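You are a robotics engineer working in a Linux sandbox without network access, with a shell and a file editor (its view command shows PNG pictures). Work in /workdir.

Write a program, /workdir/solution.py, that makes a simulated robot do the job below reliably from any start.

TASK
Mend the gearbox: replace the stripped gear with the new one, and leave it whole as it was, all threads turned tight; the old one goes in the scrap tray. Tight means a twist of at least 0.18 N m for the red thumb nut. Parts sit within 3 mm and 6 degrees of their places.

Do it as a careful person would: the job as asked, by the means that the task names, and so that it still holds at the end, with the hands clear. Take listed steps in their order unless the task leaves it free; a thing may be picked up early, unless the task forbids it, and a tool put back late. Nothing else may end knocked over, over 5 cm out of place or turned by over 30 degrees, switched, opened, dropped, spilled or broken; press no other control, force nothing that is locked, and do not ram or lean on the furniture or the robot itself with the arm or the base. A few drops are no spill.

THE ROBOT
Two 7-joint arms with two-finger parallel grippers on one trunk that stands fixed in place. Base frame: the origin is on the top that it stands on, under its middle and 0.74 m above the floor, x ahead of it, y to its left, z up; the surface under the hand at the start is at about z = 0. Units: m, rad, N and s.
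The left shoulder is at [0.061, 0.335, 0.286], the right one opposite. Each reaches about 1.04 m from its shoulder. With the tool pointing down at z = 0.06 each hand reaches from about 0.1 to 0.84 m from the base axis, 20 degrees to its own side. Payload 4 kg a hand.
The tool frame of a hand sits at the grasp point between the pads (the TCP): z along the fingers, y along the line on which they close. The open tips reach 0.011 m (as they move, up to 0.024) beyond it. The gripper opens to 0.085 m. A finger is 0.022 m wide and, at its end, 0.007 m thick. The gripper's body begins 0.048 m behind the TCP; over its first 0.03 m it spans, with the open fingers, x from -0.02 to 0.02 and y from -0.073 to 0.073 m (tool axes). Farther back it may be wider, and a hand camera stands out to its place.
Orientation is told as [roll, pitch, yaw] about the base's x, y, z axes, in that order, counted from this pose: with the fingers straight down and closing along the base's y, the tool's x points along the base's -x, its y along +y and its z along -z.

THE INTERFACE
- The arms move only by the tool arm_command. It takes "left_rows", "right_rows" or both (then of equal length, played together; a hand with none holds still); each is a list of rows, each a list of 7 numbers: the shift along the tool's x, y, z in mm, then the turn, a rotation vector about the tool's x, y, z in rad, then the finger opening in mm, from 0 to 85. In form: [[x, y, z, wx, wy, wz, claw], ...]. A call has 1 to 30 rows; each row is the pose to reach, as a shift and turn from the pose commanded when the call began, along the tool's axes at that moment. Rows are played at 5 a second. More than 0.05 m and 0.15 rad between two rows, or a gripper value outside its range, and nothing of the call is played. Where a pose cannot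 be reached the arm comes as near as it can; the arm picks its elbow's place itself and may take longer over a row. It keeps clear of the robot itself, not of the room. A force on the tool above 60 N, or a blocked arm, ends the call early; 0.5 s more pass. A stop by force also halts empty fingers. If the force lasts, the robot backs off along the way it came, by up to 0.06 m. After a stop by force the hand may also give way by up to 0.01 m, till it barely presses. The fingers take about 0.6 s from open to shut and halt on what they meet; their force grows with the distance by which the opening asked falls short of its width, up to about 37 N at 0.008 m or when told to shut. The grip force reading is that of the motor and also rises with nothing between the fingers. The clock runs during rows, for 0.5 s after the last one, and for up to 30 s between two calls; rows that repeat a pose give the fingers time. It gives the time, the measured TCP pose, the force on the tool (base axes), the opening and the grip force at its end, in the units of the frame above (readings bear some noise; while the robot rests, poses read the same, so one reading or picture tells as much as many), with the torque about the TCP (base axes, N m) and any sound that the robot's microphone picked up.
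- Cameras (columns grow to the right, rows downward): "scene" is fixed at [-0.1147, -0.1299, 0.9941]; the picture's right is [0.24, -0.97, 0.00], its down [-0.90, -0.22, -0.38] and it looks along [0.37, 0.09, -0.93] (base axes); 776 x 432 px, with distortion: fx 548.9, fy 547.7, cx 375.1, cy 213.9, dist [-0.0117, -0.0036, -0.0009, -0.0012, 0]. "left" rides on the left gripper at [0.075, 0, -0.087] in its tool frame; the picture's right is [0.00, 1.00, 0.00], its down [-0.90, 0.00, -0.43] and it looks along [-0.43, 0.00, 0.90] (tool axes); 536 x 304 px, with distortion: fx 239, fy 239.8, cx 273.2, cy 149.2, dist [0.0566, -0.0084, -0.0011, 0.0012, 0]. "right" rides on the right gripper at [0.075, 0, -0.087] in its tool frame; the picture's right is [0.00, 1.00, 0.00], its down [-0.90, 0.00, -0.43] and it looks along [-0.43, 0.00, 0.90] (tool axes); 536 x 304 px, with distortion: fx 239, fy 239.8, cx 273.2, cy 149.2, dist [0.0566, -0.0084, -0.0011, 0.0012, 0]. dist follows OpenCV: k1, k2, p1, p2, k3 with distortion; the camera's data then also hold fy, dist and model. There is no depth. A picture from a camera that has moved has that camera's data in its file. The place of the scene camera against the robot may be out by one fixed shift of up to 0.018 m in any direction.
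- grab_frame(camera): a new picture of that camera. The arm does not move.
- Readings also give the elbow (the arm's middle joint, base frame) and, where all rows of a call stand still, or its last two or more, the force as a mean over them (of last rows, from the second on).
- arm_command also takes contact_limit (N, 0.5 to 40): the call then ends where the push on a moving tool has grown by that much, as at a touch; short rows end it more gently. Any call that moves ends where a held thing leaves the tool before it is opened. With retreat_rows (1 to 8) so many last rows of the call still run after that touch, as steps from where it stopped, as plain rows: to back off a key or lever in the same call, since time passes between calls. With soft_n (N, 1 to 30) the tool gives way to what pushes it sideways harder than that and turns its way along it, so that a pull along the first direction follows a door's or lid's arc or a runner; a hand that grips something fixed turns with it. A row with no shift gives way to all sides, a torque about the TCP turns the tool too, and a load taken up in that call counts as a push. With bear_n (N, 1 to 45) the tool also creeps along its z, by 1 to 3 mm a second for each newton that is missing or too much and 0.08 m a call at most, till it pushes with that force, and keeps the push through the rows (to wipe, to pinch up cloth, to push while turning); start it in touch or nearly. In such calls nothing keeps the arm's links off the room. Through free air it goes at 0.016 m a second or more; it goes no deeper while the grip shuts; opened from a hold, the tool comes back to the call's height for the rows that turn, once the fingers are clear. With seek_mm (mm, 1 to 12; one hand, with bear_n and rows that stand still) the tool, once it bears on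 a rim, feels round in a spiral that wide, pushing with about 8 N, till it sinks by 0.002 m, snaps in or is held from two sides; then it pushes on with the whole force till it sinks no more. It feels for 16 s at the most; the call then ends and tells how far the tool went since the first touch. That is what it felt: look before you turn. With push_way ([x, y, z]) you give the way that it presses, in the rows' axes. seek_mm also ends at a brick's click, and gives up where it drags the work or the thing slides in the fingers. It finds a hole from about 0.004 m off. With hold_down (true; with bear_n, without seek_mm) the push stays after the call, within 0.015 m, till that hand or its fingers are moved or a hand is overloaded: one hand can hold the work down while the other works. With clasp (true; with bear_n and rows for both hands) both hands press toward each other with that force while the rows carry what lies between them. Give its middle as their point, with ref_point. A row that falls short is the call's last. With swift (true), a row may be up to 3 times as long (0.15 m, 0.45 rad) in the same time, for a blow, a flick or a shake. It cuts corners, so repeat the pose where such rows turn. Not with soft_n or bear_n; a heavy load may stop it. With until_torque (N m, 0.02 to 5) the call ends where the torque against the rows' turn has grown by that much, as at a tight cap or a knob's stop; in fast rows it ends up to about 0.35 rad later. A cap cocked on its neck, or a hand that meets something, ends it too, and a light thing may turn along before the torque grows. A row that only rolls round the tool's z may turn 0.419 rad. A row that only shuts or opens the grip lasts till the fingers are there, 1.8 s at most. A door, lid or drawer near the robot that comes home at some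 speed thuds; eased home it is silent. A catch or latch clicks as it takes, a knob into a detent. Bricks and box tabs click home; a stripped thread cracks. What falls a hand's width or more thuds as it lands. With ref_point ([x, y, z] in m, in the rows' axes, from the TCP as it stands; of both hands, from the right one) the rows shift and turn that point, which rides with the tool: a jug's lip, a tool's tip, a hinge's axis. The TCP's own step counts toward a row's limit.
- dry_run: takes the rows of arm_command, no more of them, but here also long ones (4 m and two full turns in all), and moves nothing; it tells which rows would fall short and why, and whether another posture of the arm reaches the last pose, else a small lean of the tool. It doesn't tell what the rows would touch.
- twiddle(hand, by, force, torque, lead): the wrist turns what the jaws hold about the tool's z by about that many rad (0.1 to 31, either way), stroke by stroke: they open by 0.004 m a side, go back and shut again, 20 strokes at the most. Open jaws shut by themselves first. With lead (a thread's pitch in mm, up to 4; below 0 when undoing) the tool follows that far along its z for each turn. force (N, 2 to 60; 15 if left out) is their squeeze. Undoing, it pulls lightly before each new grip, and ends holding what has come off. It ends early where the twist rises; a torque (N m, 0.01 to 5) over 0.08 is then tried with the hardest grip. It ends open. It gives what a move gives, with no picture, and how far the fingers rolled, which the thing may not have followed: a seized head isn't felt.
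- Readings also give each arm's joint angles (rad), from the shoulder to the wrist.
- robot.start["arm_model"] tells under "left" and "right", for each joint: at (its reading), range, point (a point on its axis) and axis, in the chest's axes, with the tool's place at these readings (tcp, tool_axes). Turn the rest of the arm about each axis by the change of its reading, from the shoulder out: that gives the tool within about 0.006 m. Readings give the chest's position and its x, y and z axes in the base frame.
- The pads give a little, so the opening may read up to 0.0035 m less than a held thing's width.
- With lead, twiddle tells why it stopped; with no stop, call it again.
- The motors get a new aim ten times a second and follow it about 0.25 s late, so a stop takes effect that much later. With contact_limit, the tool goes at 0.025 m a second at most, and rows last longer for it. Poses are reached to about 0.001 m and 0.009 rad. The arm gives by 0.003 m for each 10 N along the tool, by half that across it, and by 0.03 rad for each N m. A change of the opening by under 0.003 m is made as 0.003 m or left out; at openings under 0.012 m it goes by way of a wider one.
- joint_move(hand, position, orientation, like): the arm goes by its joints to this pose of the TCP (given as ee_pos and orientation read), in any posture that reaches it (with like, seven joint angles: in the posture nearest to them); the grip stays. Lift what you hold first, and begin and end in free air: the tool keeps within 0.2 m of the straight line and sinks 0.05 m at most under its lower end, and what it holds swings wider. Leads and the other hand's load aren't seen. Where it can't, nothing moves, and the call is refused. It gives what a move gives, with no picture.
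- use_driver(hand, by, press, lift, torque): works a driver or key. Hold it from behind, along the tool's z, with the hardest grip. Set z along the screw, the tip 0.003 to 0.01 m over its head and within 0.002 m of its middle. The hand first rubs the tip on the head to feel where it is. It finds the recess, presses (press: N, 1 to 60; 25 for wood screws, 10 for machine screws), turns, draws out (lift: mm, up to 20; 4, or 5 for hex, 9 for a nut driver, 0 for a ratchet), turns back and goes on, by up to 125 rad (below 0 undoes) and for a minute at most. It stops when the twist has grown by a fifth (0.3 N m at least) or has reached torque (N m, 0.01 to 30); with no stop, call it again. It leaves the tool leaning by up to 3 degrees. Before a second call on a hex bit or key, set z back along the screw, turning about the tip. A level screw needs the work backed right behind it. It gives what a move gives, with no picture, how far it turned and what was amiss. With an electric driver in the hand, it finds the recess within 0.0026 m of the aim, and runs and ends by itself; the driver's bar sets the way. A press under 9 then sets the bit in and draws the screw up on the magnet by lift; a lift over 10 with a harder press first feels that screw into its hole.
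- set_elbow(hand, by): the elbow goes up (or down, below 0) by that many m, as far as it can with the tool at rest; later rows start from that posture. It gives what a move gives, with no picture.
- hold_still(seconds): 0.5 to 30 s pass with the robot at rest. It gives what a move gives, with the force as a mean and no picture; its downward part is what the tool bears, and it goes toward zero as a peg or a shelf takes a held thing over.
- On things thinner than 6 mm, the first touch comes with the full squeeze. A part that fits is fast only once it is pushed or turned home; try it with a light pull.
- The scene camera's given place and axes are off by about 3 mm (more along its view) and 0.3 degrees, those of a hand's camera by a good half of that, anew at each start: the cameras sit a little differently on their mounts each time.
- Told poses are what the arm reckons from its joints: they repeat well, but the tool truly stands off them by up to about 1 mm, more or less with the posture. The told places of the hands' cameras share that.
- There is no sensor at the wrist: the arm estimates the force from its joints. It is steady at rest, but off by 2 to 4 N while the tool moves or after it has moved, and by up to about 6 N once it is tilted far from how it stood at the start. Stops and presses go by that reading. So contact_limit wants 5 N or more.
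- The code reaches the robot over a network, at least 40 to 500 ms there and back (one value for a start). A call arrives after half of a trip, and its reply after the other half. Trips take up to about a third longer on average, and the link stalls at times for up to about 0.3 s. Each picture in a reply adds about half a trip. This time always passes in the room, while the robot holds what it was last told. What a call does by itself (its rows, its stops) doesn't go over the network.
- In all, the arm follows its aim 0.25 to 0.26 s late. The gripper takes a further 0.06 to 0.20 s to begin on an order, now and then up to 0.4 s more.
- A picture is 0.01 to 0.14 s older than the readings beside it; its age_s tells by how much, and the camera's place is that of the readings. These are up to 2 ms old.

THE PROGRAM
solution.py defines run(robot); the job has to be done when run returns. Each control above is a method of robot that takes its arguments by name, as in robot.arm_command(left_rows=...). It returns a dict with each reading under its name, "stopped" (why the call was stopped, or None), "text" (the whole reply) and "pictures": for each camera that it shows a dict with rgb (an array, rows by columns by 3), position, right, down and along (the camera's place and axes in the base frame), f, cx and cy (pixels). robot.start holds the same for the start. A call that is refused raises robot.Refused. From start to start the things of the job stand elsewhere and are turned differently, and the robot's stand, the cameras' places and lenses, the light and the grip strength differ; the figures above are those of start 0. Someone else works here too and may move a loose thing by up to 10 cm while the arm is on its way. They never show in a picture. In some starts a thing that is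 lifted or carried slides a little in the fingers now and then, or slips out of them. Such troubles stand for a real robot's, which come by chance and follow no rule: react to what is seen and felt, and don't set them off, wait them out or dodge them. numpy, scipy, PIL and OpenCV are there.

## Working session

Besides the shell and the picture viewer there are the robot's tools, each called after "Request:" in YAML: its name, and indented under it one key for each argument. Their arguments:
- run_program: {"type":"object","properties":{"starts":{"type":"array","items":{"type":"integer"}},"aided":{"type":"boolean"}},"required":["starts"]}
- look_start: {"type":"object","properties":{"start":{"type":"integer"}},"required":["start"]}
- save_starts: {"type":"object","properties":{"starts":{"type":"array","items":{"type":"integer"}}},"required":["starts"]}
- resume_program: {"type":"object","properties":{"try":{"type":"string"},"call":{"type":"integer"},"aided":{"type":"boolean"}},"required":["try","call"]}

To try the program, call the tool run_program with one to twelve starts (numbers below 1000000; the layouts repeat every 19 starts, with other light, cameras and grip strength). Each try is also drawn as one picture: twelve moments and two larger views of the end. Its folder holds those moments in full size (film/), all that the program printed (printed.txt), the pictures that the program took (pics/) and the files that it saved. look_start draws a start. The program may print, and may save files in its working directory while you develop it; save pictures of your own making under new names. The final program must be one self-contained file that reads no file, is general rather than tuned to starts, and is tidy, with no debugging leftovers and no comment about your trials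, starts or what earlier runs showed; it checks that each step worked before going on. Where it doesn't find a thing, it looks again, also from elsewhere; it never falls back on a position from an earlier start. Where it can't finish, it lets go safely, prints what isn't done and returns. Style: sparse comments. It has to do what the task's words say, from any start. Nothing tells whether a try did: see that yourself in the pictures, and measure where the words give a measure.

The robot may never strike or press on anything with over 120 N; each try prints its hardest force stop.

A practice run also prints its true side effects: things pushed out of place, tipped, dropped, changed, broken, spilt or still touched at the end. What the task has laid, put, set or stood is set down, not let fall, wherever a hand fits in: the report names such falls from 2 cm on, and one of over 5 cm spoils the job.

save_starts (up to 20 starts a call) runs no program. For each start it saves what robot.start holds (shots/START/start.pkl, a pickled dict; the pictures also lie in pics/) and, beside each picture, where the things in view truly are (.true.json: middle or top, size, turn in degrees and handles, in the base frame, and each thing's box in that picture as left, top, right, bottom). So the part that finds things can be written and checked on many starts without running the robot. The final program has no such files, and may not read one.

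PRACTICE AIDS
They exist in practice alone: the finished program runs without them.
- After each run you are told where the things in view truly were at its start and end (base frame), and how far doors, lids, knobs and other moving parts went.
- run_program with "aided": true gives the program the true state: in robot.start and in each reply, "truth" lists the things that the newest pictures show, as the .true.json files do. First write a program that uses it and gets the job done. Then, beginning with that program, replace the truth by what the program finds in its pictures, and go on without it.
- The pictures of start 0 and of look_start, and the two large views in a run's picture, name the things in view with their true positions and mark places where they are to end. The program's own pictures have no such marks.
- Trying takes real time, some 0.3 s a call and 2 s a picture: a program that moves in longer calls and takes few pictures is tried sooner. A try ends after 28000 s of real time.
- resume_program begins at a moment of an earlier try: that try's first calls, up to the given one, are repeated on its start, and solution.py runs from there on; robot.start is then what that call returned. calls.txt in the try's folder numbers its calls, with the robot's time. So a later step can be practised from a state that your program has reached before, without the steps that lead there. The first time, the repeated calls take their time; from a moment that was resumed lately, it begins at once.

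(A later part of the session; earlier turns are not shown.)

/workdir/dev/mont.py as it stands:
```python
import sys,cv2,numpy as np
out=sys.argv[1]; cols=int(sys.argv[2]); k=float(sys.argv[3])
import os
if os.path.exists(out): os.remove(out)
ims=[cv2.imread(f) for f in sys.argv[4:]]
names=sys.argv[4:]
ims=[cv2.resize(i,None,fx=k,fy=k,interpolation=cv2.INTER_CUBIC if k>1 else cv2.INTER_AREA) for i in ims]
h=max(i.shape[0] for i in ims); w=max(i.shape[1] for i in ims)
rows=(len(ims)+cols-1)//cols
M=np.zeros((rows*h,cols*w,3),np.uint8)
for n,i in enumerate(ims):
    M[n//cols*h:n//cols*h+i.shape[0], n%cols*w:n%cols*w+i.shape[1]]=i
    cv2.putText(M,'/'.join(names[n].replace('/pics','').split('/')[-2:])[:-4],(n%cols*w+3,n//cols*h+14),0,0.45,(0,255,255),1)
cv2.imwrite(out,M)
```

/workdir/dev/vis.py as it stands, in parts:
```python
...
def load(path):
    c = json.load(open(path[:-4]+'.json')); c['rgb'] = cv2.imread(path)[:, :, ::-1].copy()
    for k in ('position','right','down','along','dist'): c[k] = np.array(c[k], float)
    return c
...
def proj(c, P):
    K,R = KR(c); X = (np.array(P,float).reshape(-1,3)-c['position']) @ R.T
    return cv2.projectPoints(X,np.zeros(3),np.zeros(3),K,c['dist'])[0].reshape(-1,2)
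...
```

View /workdir/runs/016_start24/film.png

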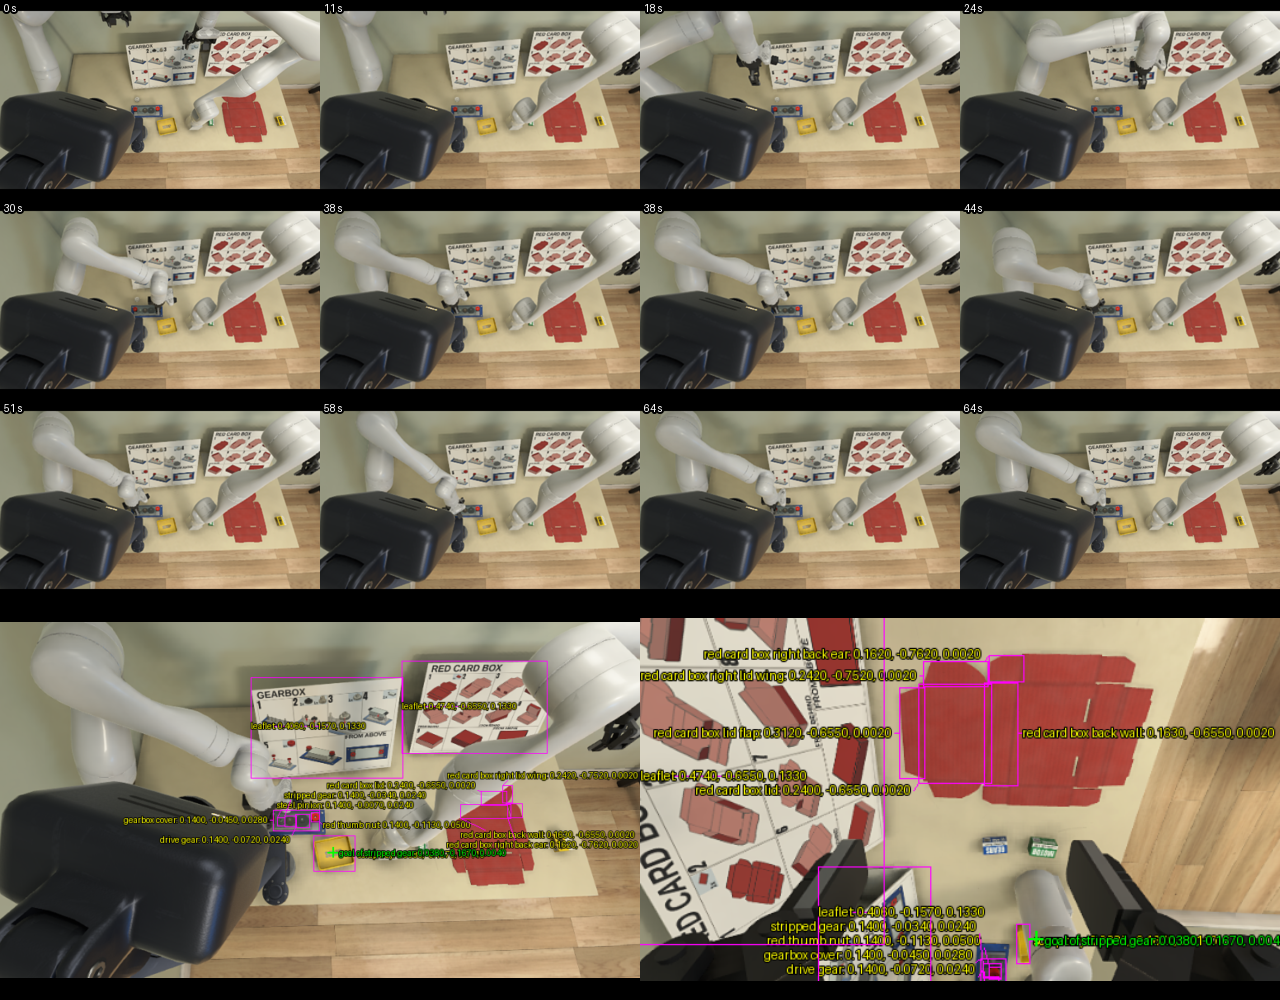

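Request:
run_program:
  starts: [20,22,23,27,28,29,33,34,35,36]
  aided: true

```text
start 20: the program ran to its end; ended at 56 s after 39 calls; force stops 0; side effects: none; picture: runs/017_start20/film.png
truly, at the start (base frame, m): steel pinion middle [0.19, -0.057, 0.024], turned -77.0 degrees; new gear middle [0.088, -0.241, 0.01], turned 110.0 degrees; gearbox cover middle [0.19, -0.095, 0.028], turned -90.0 degrees; red thumb nut middle [0.19, -0.027, 0.05], turned -90.0 degrees; red thumb nut middle [0.19, -0.163, 0.05], turned -90.0 degrees; stripped gear middle [0.19, -0.084, 0.024], turned -90.0 degrees; scrap tray top [0.197, -0.302, 0.004], turned -82.0 degrees; leaflet middle [0.524, -0.705, 0.133], turned -90.0 degrees; leaflet middle [0.438, -0.198, 0.133], turned -83.0 degrees; red card box lid flap middle [0.362, -0.705, 0.002], turned to 0.0 degrees (shut 90.0, open 0.0); red card box left lid wing middle [0.292, -0.608, 0.002], turned to 0.0 degrees (shut 90.0, open 0.0); red card box lid middle [0.29, -0.705, 0.002], turned to -0.0 degrees (shut 90.0, open 0.0); red card box left back ear middle [0.212, -0.598, 0.002], turned to 0.0 degrees (shut 90.0, open 0.0); red card box back wall middle [0.213, -0.705, 0.002], turned to -0.0 degrees (shut 90.0, open 0.0); red card box right lid wing middle [0.292, -0.802, 0.002], turned to 0.0 degrees (shut 90.0, open 0.0)
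truly, at the end (base frame, m): steel pinion middle [0.19, -0.057, 0.024], turned -77.0 degrees; drive gear middle [0.19, -0.122, 0.024], turned -84.0 degrees; new gear middle [0.088, -0.241, 0.01], turned 110.0 degrees; gearbox cover middle [0.19, -0.095, 0.028], turned -90.0 degrees; red thumb nut middle [0.19, -0.027, 0.05], turned -90.0 degrees; red thumb nut middle [0.19, -0.163, 0.05], turned -90.0 degrees; stripped gear middle [0.19, -0.084, 0.024], turned -90.0 degrees; scrap tray top [0.197, -0.302, 0.004], turned -82.0 degrees; scrap tray middle [0.197, -0.302, 0.011], turned -82.0 degrees; leaflet middle [0.438, -0.198, 0.133], turned -83.0 degrees; red card box back wall middle [0.213, -0.705, 0.002], turned to -0.0 degrees (shut 90.0, open 0.0); red card box lid middle [0.29, -0.705, 0.002], turned to -0.0 degrees (shut 90.0, open 0.0); red card box middle [0.13, -0.705, 0.002], turned -90.0 degrees; red card box left back ear middle [0.212, -0.598, 0.002], turned to 0.0 degrees (shut 90.0, open 0.0); red card box right back ear middle [0.212, -0.812, 0.002], turned to 0.0 degrees (shut 90.0, open 0.0); red card box left lid wing middle [0.292, -0.608, 0.002], turned to 0.0 degrees (shut 90.0, open 0.0)
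truly, parts that move: red card box lid flap turns from 90 (shut) to 0 (open) degrees: 0 at the start, 0 to 0 on the way, 0 at the end; red card box left lid wing turns from 90 (shut) to 0 (open) degrees: 0 at the start, 0 to 0 on the way, 0 at the end; red card box lid turns from 90 (shut) to 0 (open) degrees: -0 at the start, -0 to -0 on the way, -0 at the end; red card box left back ear turns from 90 (shut) to 0 (open) degrees: 0 at the start, 0 to 0 on the way, 0 at the end; red card box back wall turns from 90 (shut) to 0 (open) degrees: -0 at the start, -0 to -0 on the way, -0 at the end; red card box right lid wing turns from 90 (shut) to 0 (open) degrees: 0 at the start, 0 to 0 on the way, 0 at the end; red card box right back ear turns from 90 (shut) to 0 (open) degrees: 0 at the start, 0 to 0 on the way, 0 at the end; red card box left side turns from 90 (shut) to 0 (open) degrees: 0 at the start, 0 to 0 on the way, 0 at the end
right [-0.2  0.4  0.7  1.1 -0.2  1.7 -2.4] [-1.   0.2  0.2  1.3 -0.   1.6 -0.3] [ 0.2207 -0.7     0.4005] 6.7 
left [ 0.6  0.6 -0.2  0.8  0.1  1.8  2.4] [ 0.9 -0.  -0.2  1.6 -0.   1.5  0.5] [0.1999 0.0598 0.3801] 6.2

start 22: the program ran to its end; ended at 56 s after 39 calls; force stops 0; side effects: none; picture: runs/017_start22/film.png
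truly, at the start (base frame, m): steel pinion middle [0.14, -0.007, 0.024], turned -77.0 degrees; drive gear middle [0.14, -0.072, 0.024], turned -84.0 degrees; new gear middle [0.226, -0.08, 0.01], turned -94.0 degrees; gearbox cover middle [0.14, -0.045, 0.028], turned -90.0 degrees; red thumb nut middle [0.14, 0.023, 0.05], turned -90.0 degrees; red thumb nut middle [0.14, -0.113, 0.05], turned -90.0 degrees; stripped gear middle [0.14, -0.034, 0.024], turned -90.0 degrees; scrap tray top [0.022, -0.186, 0.004], turned -124.0 degrees; leaflet middle [0.388, -0.048, 0.133], turned -83.0 degrees; leaflet middle [0.474, -0.655, 0.133], turned -90.0 degrees; red card box lid middle [0.24, -0.655, 0.002], turned to -0.0 degrees (shut 90.0, open 0.0)
truly, at the end (base frame, m): steel pinion middle [0.14, -0.007, 0.024], turned -77.0 degrees; drive gear middle [0.14, -0.072, 0.024], turned -84.0 degrees; new gear middle [0.226, -0.08, 0.01], turned -94.0 degrees; gearbox cover middle [0.14, -0.045, 0.028], turned -90.0 degrees; red thumb nut middle [0.14, 0.023, 0.05], turned -90.0 degrees; red thumb nut middle [0.14, -0.113, 0.05], turned -90.0 degrees; stripped gear middle [0.14, -0.034, 0.024], turned -90.0 degrees; scrap tray top [0.022, -0.186, 0.004], turned -124.0 degrees; leaflet middle [0.388, -0.048, 0.133], turned -83.0 degrees; scrap tray middle [0.022, -0.186, 0.011], turned -124.0 degrees; red card box lid middle [0.24, -0.655, 0.002], turned to -0.0 degrees (shut 90.0, open 0.0); red card box right lid wing middle [0.242, -0.752, 0.002], turned to 0.0 degrees (shut 90.0, open 0.0); leaflet middle [0.474, -0.655, 0.133], turned -90.0 degrees; red card box back wall middle [0.163, -0.655, 0.002], turned to -0.0 degrees (shut 90.0, open 0.0); red card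 box right back ear middle [0.162, -0.762, 0.002], turned to 0.0 degrees (shut 90.0, open 0.0); red card box lid flap middle [0.312, -0.655, 0.002], turned to 0.0 degrees (shut 90.0, open 0.0)
truly, parts that move: red card box lid turns from 90 (shut) to 0 (open) degrees: -0 at the start, -0 to -0 on the way, -0 at the end; red card box right lid wing turns from 90 (shut) to 0 (open) degrees: 0 at the start, 0 to 0 on the way, 0 at the end; red card box back wall turns from 90 (shut) to 0 (open) degrees: -0 at the start, -0 to -0 on the way, -0 at the end; red card box right back ear turns from 90 (shut) to 0 (open) degrees: 0 at the start, 0 to 0 on the way, 0 at the end; red card box right side turns from 90 (shut) to 0 (open) degrees: 0 at the start, 0 to 0 on the way, 0 at the end; red card box lid flap turns from 90 (shut) to 0 (open) degrees: 0 at the start, 0 to 0 on the way, 0 at the end
right [ 0.3  0.4  1.   1.2 -0.4  1.7 -2.6] [-1.   0.2  0.2  1.3 -0.   1.6 -0.3] [ 0.2197 -0.7003  0.4003] 7.2 
left [ 0.4  0.7 -0.4  0.6  0.2  1.9  2.5] [ 0.8 -0.  -0.3  1.6 -0.   1.5  0.5] [0.2001 0.0596 0.3798] 6.7

start 23: the program ran to its end; ended at 60 s after 39 calls; force stops 0; side effects: none; picture: runs/017_start23/film.png
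truly, at the start (base frame, m): steel pinion middle [0.19, -0.007, 0.024], turned -77.0 degrees; drive gear middle [0.19, -0.072, 0.024], turned -84.0 degrees; new gear middle [0.262, 0.21, 0.01], turned 97.0 degrees; gearbox cover middle [0.19, -0.045, 0.028], turned -90.0 degrees; red thumb nut middle [0.19, 0.023, 0.05], turned -90.0 degrees; red thumb nut middle [0.19, -0.113, 0.05], turned -90.0 degrees; stripped gear middle [0.19, -0.034, 0.024], turned -90.0 degrees; leaflet middle [0.458, -0.167, 0.133], turned -101.0 degrees; scrap tray middle [0.222, -0.233, 0.011], turned -173.0 degrees
truly, at the end (base frame, m): steel pinion middle [0.19, -0.007, 0.024], turned -77.0 degrees; drive gear middle [0.19, -0.072, 0.024], turned -84.0 degrees; new gear middle [0.262, 0.21, 0.01], turned 97.0 degrees; gearbox cover middle [0.19, -0.045, 0.028], turned -90.0 degrees; red thumb nut middle [0.19, 0.023, 0.05], turned -90.0 degrees; red thumb nut middle [0.19, -0.113, 0.05], turned -90.0 degrees; stripped gear middle [0.19, -0.034, 0.024], turned -90.0 degrees; scrap tray top [0.222, -0.233, 0.004], turned -173.0 degrees; scrap tray middle [0.222, -0.233, 0.011], turned -173.0 degrees; leaflet middle [0.458, -0.167, 0.133], turned -101.0 degrees; red card box back wall middle [0.213, -0.655, 0.002], turned to -0.0 degrees (shut 90.0, open 0.0); red card box right back ear middle [0.212, -0.762, 0.002], turned to 0.0 degrees (shut 90.0, open 0.0); red card box lid middle [0.29, -0.655, 0.002], turned to -0.0 degrees (shut 90.0, open 0.0); red card box right lid wing middle [0.292, -0.752, 0.002], turned to 0.0 degrees (shut 90.0, open 0.0); red card box middle [0.131, -0.655, 0.002], turned -90.0 degrees; red card box right side middle [0.131, -0.762, 0.002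], turned to 0.0 degrees (shut 90.0, open 0.0)
truly, parts that move: red card box back wall turns from 90 (shut) to 0 (open) degrees: -0 at the start, -0 to -0 on the way, -0 at the end; red card box lid turns from 90 (shut) to 0 (open) degrees: -0 at the start, -0 to -0 on the way, -0 at the end; red card box lid flap turns from 90 (shut) to 0 (open) degrees: 0 at the start, 0 to 0 on the way, 0 at the end; red card box left back ear turns from 90 (shut) to 0 (open) degrees: 0 at the start, 0 to 0 on the way, 0 at the end; red card box left lid wing turns from 90 (shut) to 0 (open) degrees: 0 at the start, 0 to 0 on the way, 0 at the end; red card box left side turns from 90 (shut) to 0 (open) degrees: 0 at the start, 0 to 0 on the way, 0 at the end; red card box right back ear turns from 90 (shut) to 0 (open) degrees: 0 at the start, 0 to 0 on the way, 0 at the end; red card box right lid wing turns from 90 (shut) to 0 (open) degrees: 0 at the start, 0 to 0 on the way, 0 at the end
right [-0.3  0.5 -1.1  1.1  0.5  1.7  2.5] [-1.1  0.2  0.1  1.3 -0.   1.6 -0.3] [ 0.22   -0.7004  0.3998] 9.1 
left [-0.   0.3 -0.7  1.3  0.2  1.6  2.5] [ 0.6 -0.  -0.5  1.6 -0.   1.5  0.5] [0.1999 0.0603 0.3802] 6.6

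start 27: the program ran to its end; ended at 70 s after 39 calls; force stops 0; side effects: none; picture: runs/017_start27/film.png
truly, at the start (base frame, m): steel pinion middle [0.14, -0.007, 0.024], turned -77.0 degrees; drive gear middle [0.14, -0.072, 0.024], turned -84.0 degrees; new gear middle [0.059, 0.122, 0.01], turned -82.0 degrees; gearbox cover middle [0.14, -0.045, 0.028], turned -90.0 degrees; red thumb nut middle [0.14, 0.023, 0.05], turned -90.0 degrees; red thumb nut middle [0.14, -0.113, 0.05], turned -90.0 degrees; stripped gear middle [0.14, -0.034, 0.024], turned -90.0 degrees; leaflet middle [0.377, -0.104, 0.133], turned -94.0 degrees; scrap tray middle [0.156, -0.22, 0.011], turned 179.0 degrees
truly, at the end (base frame, m): steel pinion middle [0.14, -0.007, 0.024], turned -77.0 degrees; drive gear middle [0.14, -0.072, 0.024], turned -84.0 degrees; new gear middle [0.059, 0.122, 0.01], turned -82.0 degrees; gearbox cover middle [0.14, -0.045, 0.028], turned -90.0 degrees; red thumb nut middle [0.14, 0.023, 0.05], turned -89.0 degrees; red thumb nut middle [0.14, -0.113, 0.05], turned -90.0 degrees; stripped gear middle [0.14, -0.034, 0.024], turned -90.0 degrees; scrap tray top [0.156, -0.22, 0.004], turned 179.0 degrees; scrap tray middle [0.156, -0.22, 0.011], turned 179.0 degrees; leaflet middle [0.377, -0.104, 0.133], turned -94.0 degrees; red card box lid middle [0.24, -0.655, 0.002], turned to -0.0 degrees (shut 90.0, open 0.0); red card box right lid wing middle [0.242, -0.752, 0.002], turned to 0.0 degrees (shut 90.0, open 0.0); leaflet middle [0.474, -0.655, 0.133], turned -90.0 degrees; red card box back wall middle [0.163, -0.655, 0.002], turned to -0.0 degrees (shut 90.0, open 0.0); red card box right back ear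 middle [0.162, -0.762, 0.002], turned to 0.0 degrees (shut 90.0, open 0.0); red card box lid flap middle [0.312, -0.655, 0.002], turned to 0.0 degrees (shut 90.0, open 0.0)
truly, parts that move: red card box lid turns from 90 (shut) to 0 (open) degrees: -0 at the start, -0 to -0 on the way, -0 at the end; red card box right lid wing turns from 90 (shut) to 0 (open) degrees: 0 at the start, 0 to 0 on the way, 0 at the end; red card box back wall turns from 90 (shut) to 0 (open) degrees: -0 at the start, -0 to -0 on the way, -0 at the end; red card box right back ear turns from 90 (shut) to 0 (open) degrees: 0 at the start, 0 to 0 on the way, 0 at the end; red card box lid flap turns from 90 (shut) to 0 (open) degrees: 0 at the start, 0 to 0 on the way, 0 at the end
right [-0.6  0.5 -1.4  1.2  0.5  1.7  2.5] [-1.1  0.2  0.1  1.3 -0.   1.6 -0.3] [ 0.2201 -0.6998  0.4001] 9.3 
left [ 0.4  0.4 -0.3  1.1  0.1  1.7  2.5] [ 0.7 -0.  -0.4  1.6 -0.   1.5  0.5] [0.1999 0.0601 0.3802] 6.8

start 28: the program ran to its end; ended at 60 s after 39 calls; force stops 0; side effects: none; picture: runs/017_start28/film.png
truly, at the start (base frame, m): steel pinion middle [0.14, -0.007, 0.024], turned -77.0 degrees; drive gear middle [0.14, -0.072, 0.024], turned -84.0 degrees; new gear middle [0.138, 0.17, 0.01], turned -93.0 degrees; gearbox cover middle [0.14, -0.045, 0.028], turned -90.0 degrees; red thumb nut middle [0.14, 0.023, 0.05], turned -90.0 degrees; red thumb nut middle [0.14, -0.113, 0.05], turned -90.0 degrees; stripped gear middle [0.14, -0.034, 0.024], turned -90.0 degrees; scrap tray top [0.059, -0.199, 0.004], turned -92.0 degrees; leaflet middle [0.358, -0.006, 0.133], turned -82.0 degrees
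truly, at the end (base frame, m): steel pinion middle [0.14, -0.007, 0.024], turned -77.0 degrees; drive gear middle [0.14, -0.072, 0.024], turned -84.0 degrees; new gear middle [0.138, 0.17, 0.01], turned -93.0 degrees; gearbox cover middle [0.14, -0.045, 0.028], turned -90.0 degrees; red thumb nut middle [0.14, 0.023, 0.05], turned -90.0 degrees; red thumb nut middle [0.14, -0.113, 0.05], turned -90.0 degrees; stripped gear middle [0.14, -0.034, 0.024], turned -90.0 degrees; scrap tray top [0.059, -0.199, 0.004], turned -92.0 degrees; leaflet middle [0.358, -0.006, 0.133], turned -82.0 degrees; scrap tray middle [0.059, -0.199, 0.011], turned -92.0 degrees; red card box lid middle [0.24, -0.655, 0.002], turned to -0.0 degrees (shut 90.0, open 0.0); red card box right lid wing middle [0.242, -0.752, 0.002], turned to 0.0 degrees (shut 90.0, open 0.0); leaflet middle [0.474, -0.655, 0.133], turned -90.0 degrees; red card box back wall middle [0.163, -0.655, 0.002], turned to -0.0 degrees (shut 90.0, open 0.0); red card box right back ear middle [0.162, -0.762, 0.002], turned to 0.0 degrees (shut 90.0, open 0.0); red card box lid flap middle [0.312, -0.655, 0.002], turned to 0.0 degrees (shut 90.0, open 0.0)
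truly, parts that move: red card box lid turns from 90 (shut) to 0 (open) degrees: -0 at the start, -0 to -0 on the way, -0 at the end; red card box right lid wing turns from 90 (shut) to 0 (open) degrees: 0 at the start, 0 to 0 on the way, 0 at the end; red card box back wall turns from 90 (shut) to 0 (open) degrees: -0 at the start, -0 to -0 on the way, -0 at the end; red card box lid flap turns from 90 (shut) to 0 (open) degrees: 0 at the start, 0 to 0 on the way, 0 at the end; red card box left lid wing turns from 90 (shut) to 0 (open) degrees: 0 at the start, 0 to 0 on the way, 0 at the end; red card box right back ear turns from 90 (shut) to 0 (open) degrees: 0 at the start, 0 to 0 on the way, 0 at the end
right [-0.5  0.5 -1.2  1.2  0.4  1.7  2.6] [-1.1  0.2  0.1  1.3 -0.   1.6 -0.4] [ 0.2203 -0.6998  0.3997] 9.2 
left [-0.   0.3 -0.6  1.3  0.2  1.6  2.6] [ 0.6 -0.  -0.5  1.6 -0.   1.5  0.5] [0.2003 0.0599 0.3804] 6.9

start 29: the program ran to its end; ended at 59 s after 39 calls; force stops 0; side effects: none; picture: runs/017_start29/film.png
truly, at the start (base frame, m): steel pinion middle [0.19, -0.057, 0.024], turned -77.0 degrees; drive gear middle [0.19, -0.122, 0.024], turned -84.0 degrees; new gear middle [0.165, 0.142, 0.01], turned 144.0 degrees; gearbox cover middle [0.19, -0.095, 0.028], turned -90.0 degrees; red thumb nut middle [0.19, -0.027, 0.05], turned -90.0 degrees; red thumb nut middle [0.19, -0.163, 0.05], turned -90.0 degrees; stripped gear middle [0.19, -0.084, 0.024], turned -90.0 degrees; leaflet middle [0.524, -0.705, 0.133], turned -90.0 degrees; red card box left lid wing middle [0.292, -0.608, 0.002], turned to 0.0 degrees (shut 90.0, open 0.0); gear pack middle [0.207, -0.49, 0.01], turned 7.0 degrees; leaflet middle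 [0.386, -0.194, 0.133], turned -98.0 degrees; red card box left back ear middle [0.212, -0.598, 0.002], turned to 0.0 degrees (shut 90.0, open 0.0); red card box lid flap middle [0.362, -0.705, 0.002], turned to 0.0 degrees (shut 90.0, open 0.0); red card box lid middle [0.29, -0.705, 0.002], turned to -0.0 degrees (shut 90.0, open 0.0); motor pack middle [0.112, -0.49, 0.012], turned -6.0 degrees; scrap tray middle [0.178, -0.291, 0.011], turned -96.0 degrees
truly, at the end (base frame, m): steel pinion middle [0.19, -0.057, 0.024], turned -77.0 degrees; drive gear middle [0.19, -0.122, 0.024], turned -84.0 degrees; new gear middle [0.165, 0.142, 0.01], turned 144.0 degrees; gearbox cover middle [0.19, -0.095, 0.028], turned -90.0 degrees; red thumb nut middle [0.19, -0.027, 0.05], turned -90.0 degrees; red thumb nut middle [0.19, -0.163, 0.05], turned -90.0 degrees; stripped gear middle [0.19, -0.084, 0.024], turned -90.0 degrees; scrap tray top [0.178, -0.291, 0.004], turned -96.0 degrees; leaflet middle [0.386, -0.194, 0.133], turned -98.0 degrees; scrap tray middle [0.178, -0.291, 0.011], turned -96.0 degrees; red card box back wall middle [0.213, -0.705, 0.002], turned to -0.0 degrees (shut 90.0, open 0.0); red card box lid middle [0.29, -0.705, 0.002], turned to -0.0 degrees (shut 90.0, open 0.0); red card box middle [0.131, -0.705, 0.002], turned -90.0 degrees; red card box left back ear middle [0.212, -0.598, 0.002], turned to 0.0 degrees (shut 90.0, open 0.0); red card box right back ear middle [0.212, -0.812, 0.002], turned to 0.0 degrees (shut 90.0, open 0.0); red card box left lid wing middle [0.292, -0.608, 0.002], turned to 0.0 degrees (shut 90.0, open 0.0)
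truly, parts that move: red card box left lid wing turns from 90 (shut) to 0 (open) degrees: 0 at the start, 0 to 0 on the way, 0 at the end; red card box left back ear turns from 90 (shut) to 0 (open) degrees: 0 at the start, 0 to 0 on the way, 0 at the end; red card box lid flap turns from 90 (shut) to 0 (open) degrees: 0 at the start, 0 to 0 on the way, 0 at the end; red card box lid turns from 90 (shut) to 0 (open) degrees: -0 at the start, -0 to -0 on the way, -0 at the end; red card box back wall turns from 90 (shut) to 0 (open) degrees: -0 at the start, -0 to -0 on the way, -0 at the end; red card box right lid wing turns from 90 (shut) to 0 (open) degrees: 0 at the start, 0 to 0 on the way, 0 at the end; red card box left side turns from 90 (shut) to 0 (open) degrees: 0 at the start, 0 to 0 on the way, 0 at the end; red card box right back ear turns from 90 (shut) to 0 (open) degrees: 0 at the start, 0 to 0 on the way, 0 at the end
right [ 0.4  0.2  1.   1.4 -0.2  1.6 -2.6] [-1.   0.2  0.2  1.3 -0.   1.6 -0.3] [ 0.22   -0.6999  0.3999] 7.2 
left [ 0.7  0.5 -0.1  0.9  0.   1.8  2.4] [ 0.9 -0.  -0.1  1.6  0.   1.5  0.5] [0.1996 0.0597 0.3799] 6.5

start 33: the program ran to its end; ended at 52 s after 39 calls; force stops 0; side effects: none; picture: runs/017_start33/film.png
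truly, at the start (base frame, m): drive gear middle [0.19, -0.122, 0.024], turned -84.0 degrees; gearbox cover middle [0.19, -0.095, 0.028], turned -90.0 degrees; red thumb nut middle [0.19, -0.027, 0.05], turned -90.0 degrees; red thumb nut middle [0.19, -0.163, 0.05], turned -90.0 degrees; scrap tray top [0.211, -0.278, 0.004], turned 32.0 degrees; leaflet middle [0.524, -0.705, 0.133], turned -90.0 degrees; leaflet middle [0.423, -0.183, 0.133], turned -86.0 degrees; red card box left lid wing middle [0.292, -0.608, 0.002], turned to 0.0 degrees (shut 90.0, open 0.0); red card box lid flap middle [0.362, -0.705, 0.002], turned to 0.0 degrees (shut 90.0, open 0.0); red card box left back ear middle [0.212, -0.598, 0.002], turned to 0.0 degrees (shut 90.0, open 0.0); red card box lid middle [0.29, -0.705, 0.002], turned to -0.0 degrees (shut 90.0, open 0.0); red card box back wall middle [0.213, -0.705, 0.002], turned to -0.0 degrees (shut 90.0, open 0.0); red card box left side middle [0.131, -0.598, 0.002], turned to 0.0 degrees (shut 90.0, open 0.0); motor pack middle [0.112, -0.49, 0.012], turned -6.0 degrees; red card box right lid wing middle [0.292, -0.802, 0.002], turned to 0.0 degrees (shut 90.0, open 0.0); red card box middle [0.131, -0.705, 0.002], turned -90.0 degrees
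truly, at the end (base frame, m): steel pinion middle [0.19, -0.057, 0.024], turned -77.0 degrees; drive gear middle [0.19, -0.122, 0.024], turned -84.0 degrees; new gear middle [0.106, -0.054, 0.01], turned 77.0 degrees; gearbox cover middle [0.19, -0.095, 0.028], turned -90.0 degrees; red thumb nut middle [0.19, -0.027, 0.05], turned -90.0 degrees; red thumb nut middle [0.19, -0.163, 0.05], turned -90.0 degrees; stripped gear middle [0.19, -0.084, 0.024], turned -90.0 degrees; scrap tray top [0.211, -0.278, 0.004], turned 32.0 degrees; scrap tray middle [0.211, -0.278, 0.011], turned 32.0 degrees; leaflet middle [0.423, -0.183, 0.133], turned -86.0 degrees; red card box back wall middle [0.213, -0.705, 0.002], turned to -0.0 degrees (shut 90.0, open 0.0); red card box lid middle [0.29, -0.705, 0.002], turned to -0.0 degrees (shut 90.0, open 0.0); red card box middle [0.131, -0.705, 0.002], turned -90.0 degrees; red card box left back ear middle [0.212, -0.598, 0.002], turned to 0.0 degrees (shut 90.0, open 0.0); red card box right back ear middle [0.212, -0.812, 0.002], turned to 0.0 degrees (shut 90.0, open 0.0); red card box left lid wing middle [0.292, -0.608, 0.002], turned to 0.0 degrees (shut 90.0, open 0.0)
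truly, parts that move: red card box left lid wing turns from 90 (shut) to 0 (open) degrees: 0 at the start, 0 to 0 on the way, 0 at the end; red card box lid flap turns from 90 (shut) to 0 (open) degrees: 0 at the start, 0 to 0 on the way, 0 at the end; red card box left back ear turns from 90 (shut) to 0 (open) degrees: 0 at the start, 0 to 0 on the way, 0 at the end; red card box lid turns from 90 (shut) to 0 (open) degrees: -0 at the start, -0 to -0 on the way, -0 at the end; red card box back wall turns from 90 (shut) to 0 (open) degrees: -0 at the start, -0 to -0 on the way, -0 at the end; red card box left side turns from 90 (shut) to 0 (open) degrees: 0 at the start, 0 to 0 on the way, 0 at the end; red card box right lid wing turns from 90 (shut) to 0 (open) degrees: 0 at the start, 0 to 0 on the way, 0 at the end; red card box right back ear turns from 90 (shut) to 0 (open) degrees: 0 at the start, 0 to 0 on the way, 0 at the end
right [-0.2  0.2  0.5  1.4 -0.1  1.6 -2.5] [-1.1  0.2  0.2  1.3 -0.   1.6 -0.3] [ 0.2198 -0.6994  0.3996] 6.8 
left [ 0.8  0.7  0.1  0.6 -0.1  1.9  2.4] [ 1.  -0.  -0.1  1.6 -0.   1.5  0.5] [0.2002 0.0598 0.38  ] 6.2

start 34: the program ran to its end; ended at 66 s after 39 calls; force stops 0; side effects: none; picture: runs/017_start34/film.png
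truly, at the start (base frame, m): steel pinion middle [0.19, -0.057, 0.024], turned -77.0 degrees; drive gear middle [0.19, -0.122, 0.024], turned -84.0 degrees; new gear middle [0.288, -0.162, 0.01], turned -158.0 degrees; gearbox cover middle [0.19, -0.095, 0.028], turned -90.0 degrees; red thumb nut middle [0.19, -0.027, 0.05], turned -90.0 degrees; red thumb nut middle [0.19, -0.163, 0.05], turned -90.0 degrees; stripped gear middle [0.19, -0.084, 0.024], turned -90.0 degrees; scrap tray top [0.206, -0.267, 0.004], turned -173.0 degrees; leaflet middle [0.437, -0.128, 0.133], turned -94.0 degrees; leaflet middle [0.524, -0.705, 0.133], turned -90.0 degrees; red card box left lid wing middle [0.292, -0.608, 0.002], turned to 0.0 degrees (shut 90.0, open 0.0); gear pack middle [0.207, -0.49, 0.01], turned 7.0 degrees; red card box lid flap middle [0.362, -0.705, 0.002], turned to 0.0 degrees (shut 90.0, open 0.0); red card box left back ear middle [0.212, -0.598, 0.002], turned to 0.0 degrees (shut 90.0, open 0.0); red card box lid middle [0.29, -0.705, 0.002], turned to -0.0 degrees (shut 90.0, open 0.0); red card box back wall middle [0.213, -0.705, 0.002], turned to -0.0 degrees (shut 90.0, open 0.0)
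truly, at the end (base frame, m): steel pinion middle [0.19, -0.057, 0.024], turned -77.0 degrees; drive gear middle [0.19, -0.122, 0.024], turned -84.0 degrees; new gear middle [0.288, -0.162, 0.01], turned -158.0 degrees; gearbox cover middle [0.19, -0.095, 0.028], turned -90.0 degrees; red thumb nut middle [0.19, -0.027, 0.05], turned -90.0 degrees; red thumb nut middle [0.19, -0.163, 0.05], turned -90.0 degrees; stripped gear middle [0.19, -0.084, 0.024], turned -90.0 degrees; scrap tray top [0.206, -0.267, 0.004], turned -173.0 degrees; leaflet middle [0.437, -0.128, 0.133], turned -94.0 degrees; scrap tray middle [0.206, -0.267, 0.011], turned -173.0 degrees; red card box back wall middle [0.213, -0.705, 0.002], turned to -0.0 degrees (shut 90.0, open 0.0); red card box lid middle [0.29, -0.705, 0.002], turned to -0.0 degrees (shut 90.0, open 0.0); red card box middle [0.131, -0.705, 0.002], turned -90.0 degrees; red card box left back ear middle [0.212, -0.598, 0.002], turned to 0.0 degrees (shut 90.0, open 0.0); red card box right back ear middle [0.212, -0.812, 0.002], turned to 0.0 degrees (shut 90.0, open 0.0); red card box left lid wing middle [0.292, -0.608, 0.002], turned to 0.0 degrees (shut 90.0, open 0.0)
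truly, parts that move: red card box left lid wing turns from 90 (shut) to 0 (open) degrees: 0 at the start, 0 to 0 on the way, 0 at the end; red card box lid flap turns from 90 (shut) to 0 (open) degrees: 0 at the start, 0 to 0 on the way, 0 at the end; red card box left back ear turns from 90 (shut) to 0 (open) degrees: 0 at the start, 0 to 0 on the way, 0 at the end; red card box lid turns from 90 (shut) to 0 (open) degrees: -0 at the start, -0 to -0 on the way, -0 at the end; red card box back wall turns from 90 (shut) to 0 (open) degrees: -0 at the start, -0 to -0 on the way, -0 at the end; red card box right back ear turns from 90 (shut) to 0 (open) degrees: 0 at the start, 0 to 0 on the way, 0 at the end; red card box right lid wing turns from 90 (shut) to 0 (open) degrees: 0 at the start, 0 to 0 on the way, 0 at the end
right [-0.3  0.1  0.4  1.4 -0.1  1.6 -2.4] [-1.1  0.2  0.2  1.3 -0.   1.6 -0.3] [ 0.2198 -0.7004  0.3998] 7.0 
left [ 0.6  0.9 -0.   0.2  0.   2.1  2.5] [ 0.9 -0.  -0.2  1.6 -0.   1.5  0.5] [0.1995 0.0599 0.3798] 6.8

start 35: the program ran to its end; ended at 67 s after 39 calls; force stops 0; side effects: none; picture: runs/017_start35/film.png
truly, at the start (base frame, m): steel pinion middle [0.19, -0.057, 0.024], turned -77.0 degrees; drive gear middle [0.19, -0.122, 0.024], turned -84.0 degrees; new gear middle [0.158, 0.066, 0.01], turned -160.0 degrees; gearbox cover middle [0.19, -0.095, 0.028], turned -90.0 degrees; red thumb nut middle [0.19, -0.027, 0.05], turned -90.0 degrees; red thumb nut middle [0.19, -0.163, 0.05], turned -90.0 degrees; stripped gear middle [0.19, -0.084, 0.024], turned -90.0 degrees; scrap tray top [0.196, -0.304, 0.004], turned -100.0 degrees; leaflet middle [0.433, -0.069, 0.133], turned -108.0 degrees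; leaflet middle [0.524, -0.705, 0.133], turned -90.0 degrees; red card box left lid wing middle [0.292, -0.608, 0.002], turned to 0.0 degrees (shut 90.0, open 0.0); gear pack middle [0.207, -0.49, 0.01], turned 7.0 degrees; red card box lid flap middle [0.362, -0.705, 0.002], turned to 0.0 degrees (shut 90.0, open 0.0); scrap tray middle [0.196, -0.304, 0.011], turned -100.0 degrees; red card box lid middle [0.29, -0.705, 0.002], turned to -0.0 degrees (shut 90.0, open 0.0); red card box back wall middle [0.213, -0.705, 0.002], turned to -0.0 degrees (shut 90.0, open 0.0)
truly, at the end (base frame, m): steel pinion middle [0.19, -0.057, 0.024], turned -77.0 degrees; drive gear middle [0.19, -0.122, 0.024], turned -84.0 degrees; new gear middle [0.158, 0.066, 0.01], turned -160.0 degrees; gearbox cover middle [0.19, -0.095, 0.028], turned -90.0 degrees; red thumb nut middle [0.19, -0.027, 0.05], turned -90.0 degrees; red thumb nut middle [0.19, -0.163, 0.05], turned -90.0 degrees; stripped gear middle [0.19, -0.084, 0.024], turned -90.0 degrees; scrap tray top [0.196, -0.304, 0.004], turned -100.0 degrees; leaflet middle [0.433, -0.069, 0.133], turned -108.0 degrees; scrap tray middle [0.196, -0.304, 0.011], turned -100.0 degrees; red card box back wall middle [0.213, -0.705, 0.002], turned to -0.0 degrees (shut 90.0, open 0.0); red card box lid middle [0.29, -0.705, 0.002], turned to -0.0 degrees (shut 90.0, open 0.0); red card box middle [0.131, -0.705, 0.002], turned -90.0 degrees; red card box left back ear middle [0.212, -0.598, 0.002], turned to 0.0 degrees (shut 90.0, open 0.0); red card box right back ear middle [0.212, -0.812, 0.002], turned to 0.0 degrees (shut 90.0, open 0.0); red card box left lid wing middle [0.292, -0.608, 0.002], turned to 0.0 degrees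 (shut 90.0, open 0.0)
truly, parts that move: red card box left lid wing turns from 90 (shut) to 0 (open) degrees: 0 at the start, 0 to 0 on the way, 0 at the end; red card box lid flap turns from 90 (shut) to 0 (open) degrees: 0 at the start, 0 to 0 on the way, 0 at the end; red card box lid turns from 90 (shut) to 0 (open) degrees: -0 at the start, -0 to -0 on the way, -0 at the end; red card box back wall turns from 90 (shut) to 0 (open) degrees: -0 at the start, -0 to -0 on the way, -0 at the end; red card box right back ear turns from 90 (shut) to 0 (open) degrees: 0 at the start, 0 to 0 on the way, 0 at the end; red card box right lid wing turns from 90 (shut) to 0 (open) degrees: 0 at the start, 0 to 0 on the way, 0 at the end; red card box left side turns from 90 (shut) to 0 (open) degrees: 0 at the start, 0 to 0 on the way, 0 at the end; red card box left back ear turns from 90 (shut) to 0 (open) degrees: 0 at the start, 0 to 0 on the way, 0 at the end
right [ 0.5  0.3  1.1  1.4 -0.2  1.6 -2.6] [-1.1  0.2  0.2  1.3 -0.   1.6 -0.3] [ 0.2196 -0.7004  0.3996] 7.4 head pan, tilt: [-0.295, 1.014]
left [ 0.5  0.7 -0.3  0.5  0.2  1.9  2.5] [ 0.8 -0.  -0.3  1.6 -0.   1.5  0.5] [0.1999 0.0596 0.38  ] 6.8 head pan, tilt: [-0.295, 1.014]

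start 36: the program ran to its end; ended at 64 s after 39 calls; force stops 0; side effects: none; picture: runs/017_start36/film.png
truly, at the start (base frame, m): steel pinion middle [0.19, -0.057, 0.024], turned -77.0 degrees; drive gear middle [0.19, -0.122, 0.024], turned -84.0 degrees; new gear middle [0.11, -0.024, 0.01], turned 153.0 degrees; gearbox cover middle [0.19, -0.095, 0.028], turned -90.0 degrees; red thumb nut middle [0.19, -0.027, 0.05], turned -90.0 degrees; red thumb nut middle [0.19, -0.163, 0.05], turned -90.0 degrees; stripped gear middle [0.19, -0.084, 0.024], turned -90.0 degrees; scrap tray top [0.172, -0.277, 0.004], turned -84.0 degrees; leaflet middle [0.445, -0.079, 0.133], turned -108.0 degrees; leaflet middle [0.524, -0.705, 0.133], turned -90.0 degrees; red card box left lid wing middle [0.292, -0.608, 0.002], turned to 0.0 degrees (shut 90.0, open 0.0); red card box left back ear middle [0.212, -0.598, 0.002], turned to 0.0 degrees (shut 90.0, open 0.0); red card box lid flap middle [0.362, -0.705, 0.002], turned to 0.0 degrees (shut 90.0, open 0.0); red card box lid middle [0.29, -0.705, 0.002], turned to -0.0 degrees (shut 90.0, open 0.0); scrap tray middle [0.172, -0.277, 0.011], turned -84.0 degrees; motor pack middle [0.112, -0.49, 0.012], turned -6.0 degrees
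truly, at the end (base frame, m): steel pinion middle [0.19, -0.057, 0.024], turned -77.0 degrees; drive gear middle [0.19, -0.122, 0.024], turned -84.0 degrees; new gear middle [0.11, -0.024, 0.01], turned 153.0 degrees; gearbox cover middle [0.19, -0.095, 0.028], turned -90.0 degrees; red thumb nut middle [0.19, -0.027, 0.05], turned -90.0 degrees; red thumb nut middle [0.19, -0.163, 0.05], turned -90.0 degrees; stripped gear middle [0.19, -0.084, 0.024], turned -90.0 degrees; scrap tray top [0.172, -0.277, 0.004], turned -84.0 degrees; leaflet middle [0.445, -0.079, 0.133], turned -108.0 degrees; scrap tray middle [0.172, -0.277, 0.011], turned -84.0 degrees; red card box back wall middle [0.213, -0.705, 0.002], turned to -0.0 degrees (shut 90.0, open 0.0); red card box lid middle [0.29, -0.705, 0.002], turned to -0.0 degrees (shut 90.0, open 0.0); red card box middle [0.131, -0.705, 0.002], turned -90.0 degrees; red card box left back ear middle [0.212, -0.598, 0.002], turned to 0.0 degrees (shut 90.0, open 0.0); red card box right back ear middle [0.212, -0.812, 0.002], turned to 0.0 degrees (shut 90.0, open 0.0); red card box left lid wing middle [0.292, -0.608, 0.002], turned to 0.0 degrees (shut 90.0, open 0.0)
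truly, parts that move: red card box left lid wing turns from 90 (shut) to 0 (open) degrees: 0 at the start, 0 to 0 on the way, 0 at the end; red card box left back ear turns from 90 (shut) to 0 (open) degrees: 0 at the start, 0 to 0 on the way, 0 at the end; red card box lid flap turns from 90 (shut) to 0 (open) degrees: 0 at the start, 0 to 0 on the way, 0 at the end; red card box lid turns from 90 (shut) to 0 (open) degrees: -0 at the start, -0 to -0 on the way, -0 at the end; red card box back wall turns from 90 (shut) to 0 (open) degrees: -0 at the start, -0 to -0 on the way, -0 at the end; red card box right lid wing turns from 90 (shut) to 0 (open) degrees: 0 at the start, 0 to 0 on the way, 0 at the end; red card box left side turns from 90 (shut) to 0 (open) degrees: 0 at the start, 0 to 0 on the way, 0 at the end; red card box right back ear turns from 90 (shut) to 0 (open) degrees: 0 at the start, 0 to 0 on the way, 0 at the end
right [ 0.3  0.1  0.7  1.4 -0.1  1.6 -2.7] [-1.1  0.2  0.1  1.3 -0.   1.6 -0.4] [ 0.2202 -0.6996  0.3998] 7.7 
left [ 0.7  0.6 -0.2  0.7  0.1  1.8  2.3] [ 0.9 -0.  -0.2  1.6 -0.   1.5  0.5] [0.2003 0.0601 0.38  ] 6.3
```

```bash
cd /workdir; ls runs/016_start24/pics/*left.png | tr '\n' ' '; cat > dev/stat.py <<'E'
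import sys,glob,pickle; sys.path.insert(0,'dev')
from vis import *
np.set_printoptions(suppress=True,precision=2,linewidth=200)
def ch(c,P):
    uv=proj(c,P); ok=(uv[:,0]>2)&(uv[:,0]<533)&(uv[:,1]>2)&(uv[:,1]<200)
    if not ok.all(): return None
    im=cv2.GaussianBlur(c['rgb'].astype(np.float32),(0,0),0.7)
    v=np.median(im[uv[:,1].round().astype(int),uv[:,0].round().astype(int)],0)+8
    return '%3d %5.2f %5.2f'%(v.mean()-8,np.log(v[0]/v[1]),np.log(v[2]/v[1]))
for d in sorted(glob.glob('runs/01[67]_*')):
    T,_=pickle.load(open(d+'/T.pkl','rb')); V=[load(f) for f in sorted(glob.glob(d+'/pics/*left.png'))[1:4]]
    c=np.array(T['gearbox cover']['centre']); g=np.array(T['new gear']['centre']); t=np.array(T['scrap tray']['centre']); l=T['leaflet']
    a=np.linspace(0,6.28,12); ring=np.c_[np.cos(a),np.sin(a),0*a]
    ly=np.radians(l['yaw']+90); lp=np.array([*l['centre'][:2],0])+np.array([np.cos(ly),np.sin(ly),0])*(-0.0965+0.05)+[0,0,0.09]
    out=[]
    for P in (g*[1,1,0]+ring*0.03, g*[1,1,0.8]+ring*0.011, c*[1,1,0]+[[0.034,0,0.004],[-0.034,0,0.004],[0,-0.09,0.004]], t*[1,1,0.4]+ring*0.028, lp+np.outer(np.linspace(-.1,.1,21),[-np.sin(ly),np.cos(ly),0])):
        r=[x for x in (ch(v,P) for v in V) if x]; out.append(r[0] if r else '-'*15)
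    print(d[-2:],' | '.join(out))
E
python3 dev/stat.py 2>&1 | tail -15; python3 dev/mont.py pics/t.png 3 1 $(for s in 016_start24 017_start20 017_start23 017_start36; do ls runs/$s/pics/*left.png | sed -n 2,4p; done)
```

```text
runs/016_start24/pics/000_left.png runs/016_start24/pics/008_left.png runs/016_start24/pics/010_left.png runs/016_start24/pics/013_left.png runs/016_start24/pics/016_left.png runs/016_start24/pics/019_left.png runs/016_start24/pics/021_left.png runs/016_start24/pics/023_left.png runs/016_start24/pics/026_left.png runs/016_start24/pics/028_left.png runs/016_start24/pics/033_left.png runs/016_start24/pics/039_left.png runs/016_start24/pics/045_left.png 24 161  0.05 -0.20 | 171  0.01 -0.09 |  81 -0.20  0.08 | 144  0.18 -1.28 | 176 -0.00 -0.07
26 137  0.07 -0.27 | 138  0.04 -0.15 |  73 -0.18  0.10 | 127  0.20 -1.37 | ---------------
30 121  0.08 -0.25 | 133  0.04 -0.12 |  73 -0.10  0.16 | 125  0.20 -1.31 | 132  0.04 -0.12
31 166 -0.00 -0.17 | 168 -0.04 -0.06 |  95 -0.16  0.09 | 171  0.12 -1.09 | 179 -0.04 -0.06
20 116  0.09 -0.22 | 133  0.04 -0.08 |  60 -0.16  0.34 | --------------- | 140  0.05 -0.05
22 151  0.04 -0.22 | 167 -0.02 -0.09 |  86 -0.15  0.06 | 141  0.15 -1.26 | 182 -0.02 -0.09
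23 127  0.07 -0.21 | 137  0.04 -0.09 |  66 -0.13  0.22 | 109  0.19 -0.91 | 144  0.04 -0.06
27 159  0.06 -0.23 | 154  0.02 -0.12 |  89 -0.13  0.08 | 128  0.18 -1.06 | ---------------
28 129  0.08 -0.27 | 140  0.03 -0.13 |  70 -0.22  0.09 | 117  0.20 -1.30 | 184  0.03 -0.11
29 130  0.17 -0.38 | 139  0.12 -0.25 |  76 -0.08  0.18 | 122  0.27 -1.04 | 156  0.12 -0.21
33 163  0.09 -0.21 | 160  0.07 -0.14 |  90 -0.07  0.18 | 156  0.19 -0.74 | 193  0.03 -0.09
34 142  0.08 -0.28 | 180  0.03 -0.14 |  62 -0.18  0.29 | 145  0.17 -0.82 | ---------------
35 163  0.14 -0.29 | 164  0.10 -0.17 |  96 -0.01  0.07 | --------------- | 182  0.11 -0.16
36 180  0.02 -0.21 | 196 -0.02 -0.10 |  92 -0.26  0.38 | 142  0.13 -0.96 | 199  0.00 -0.12
```

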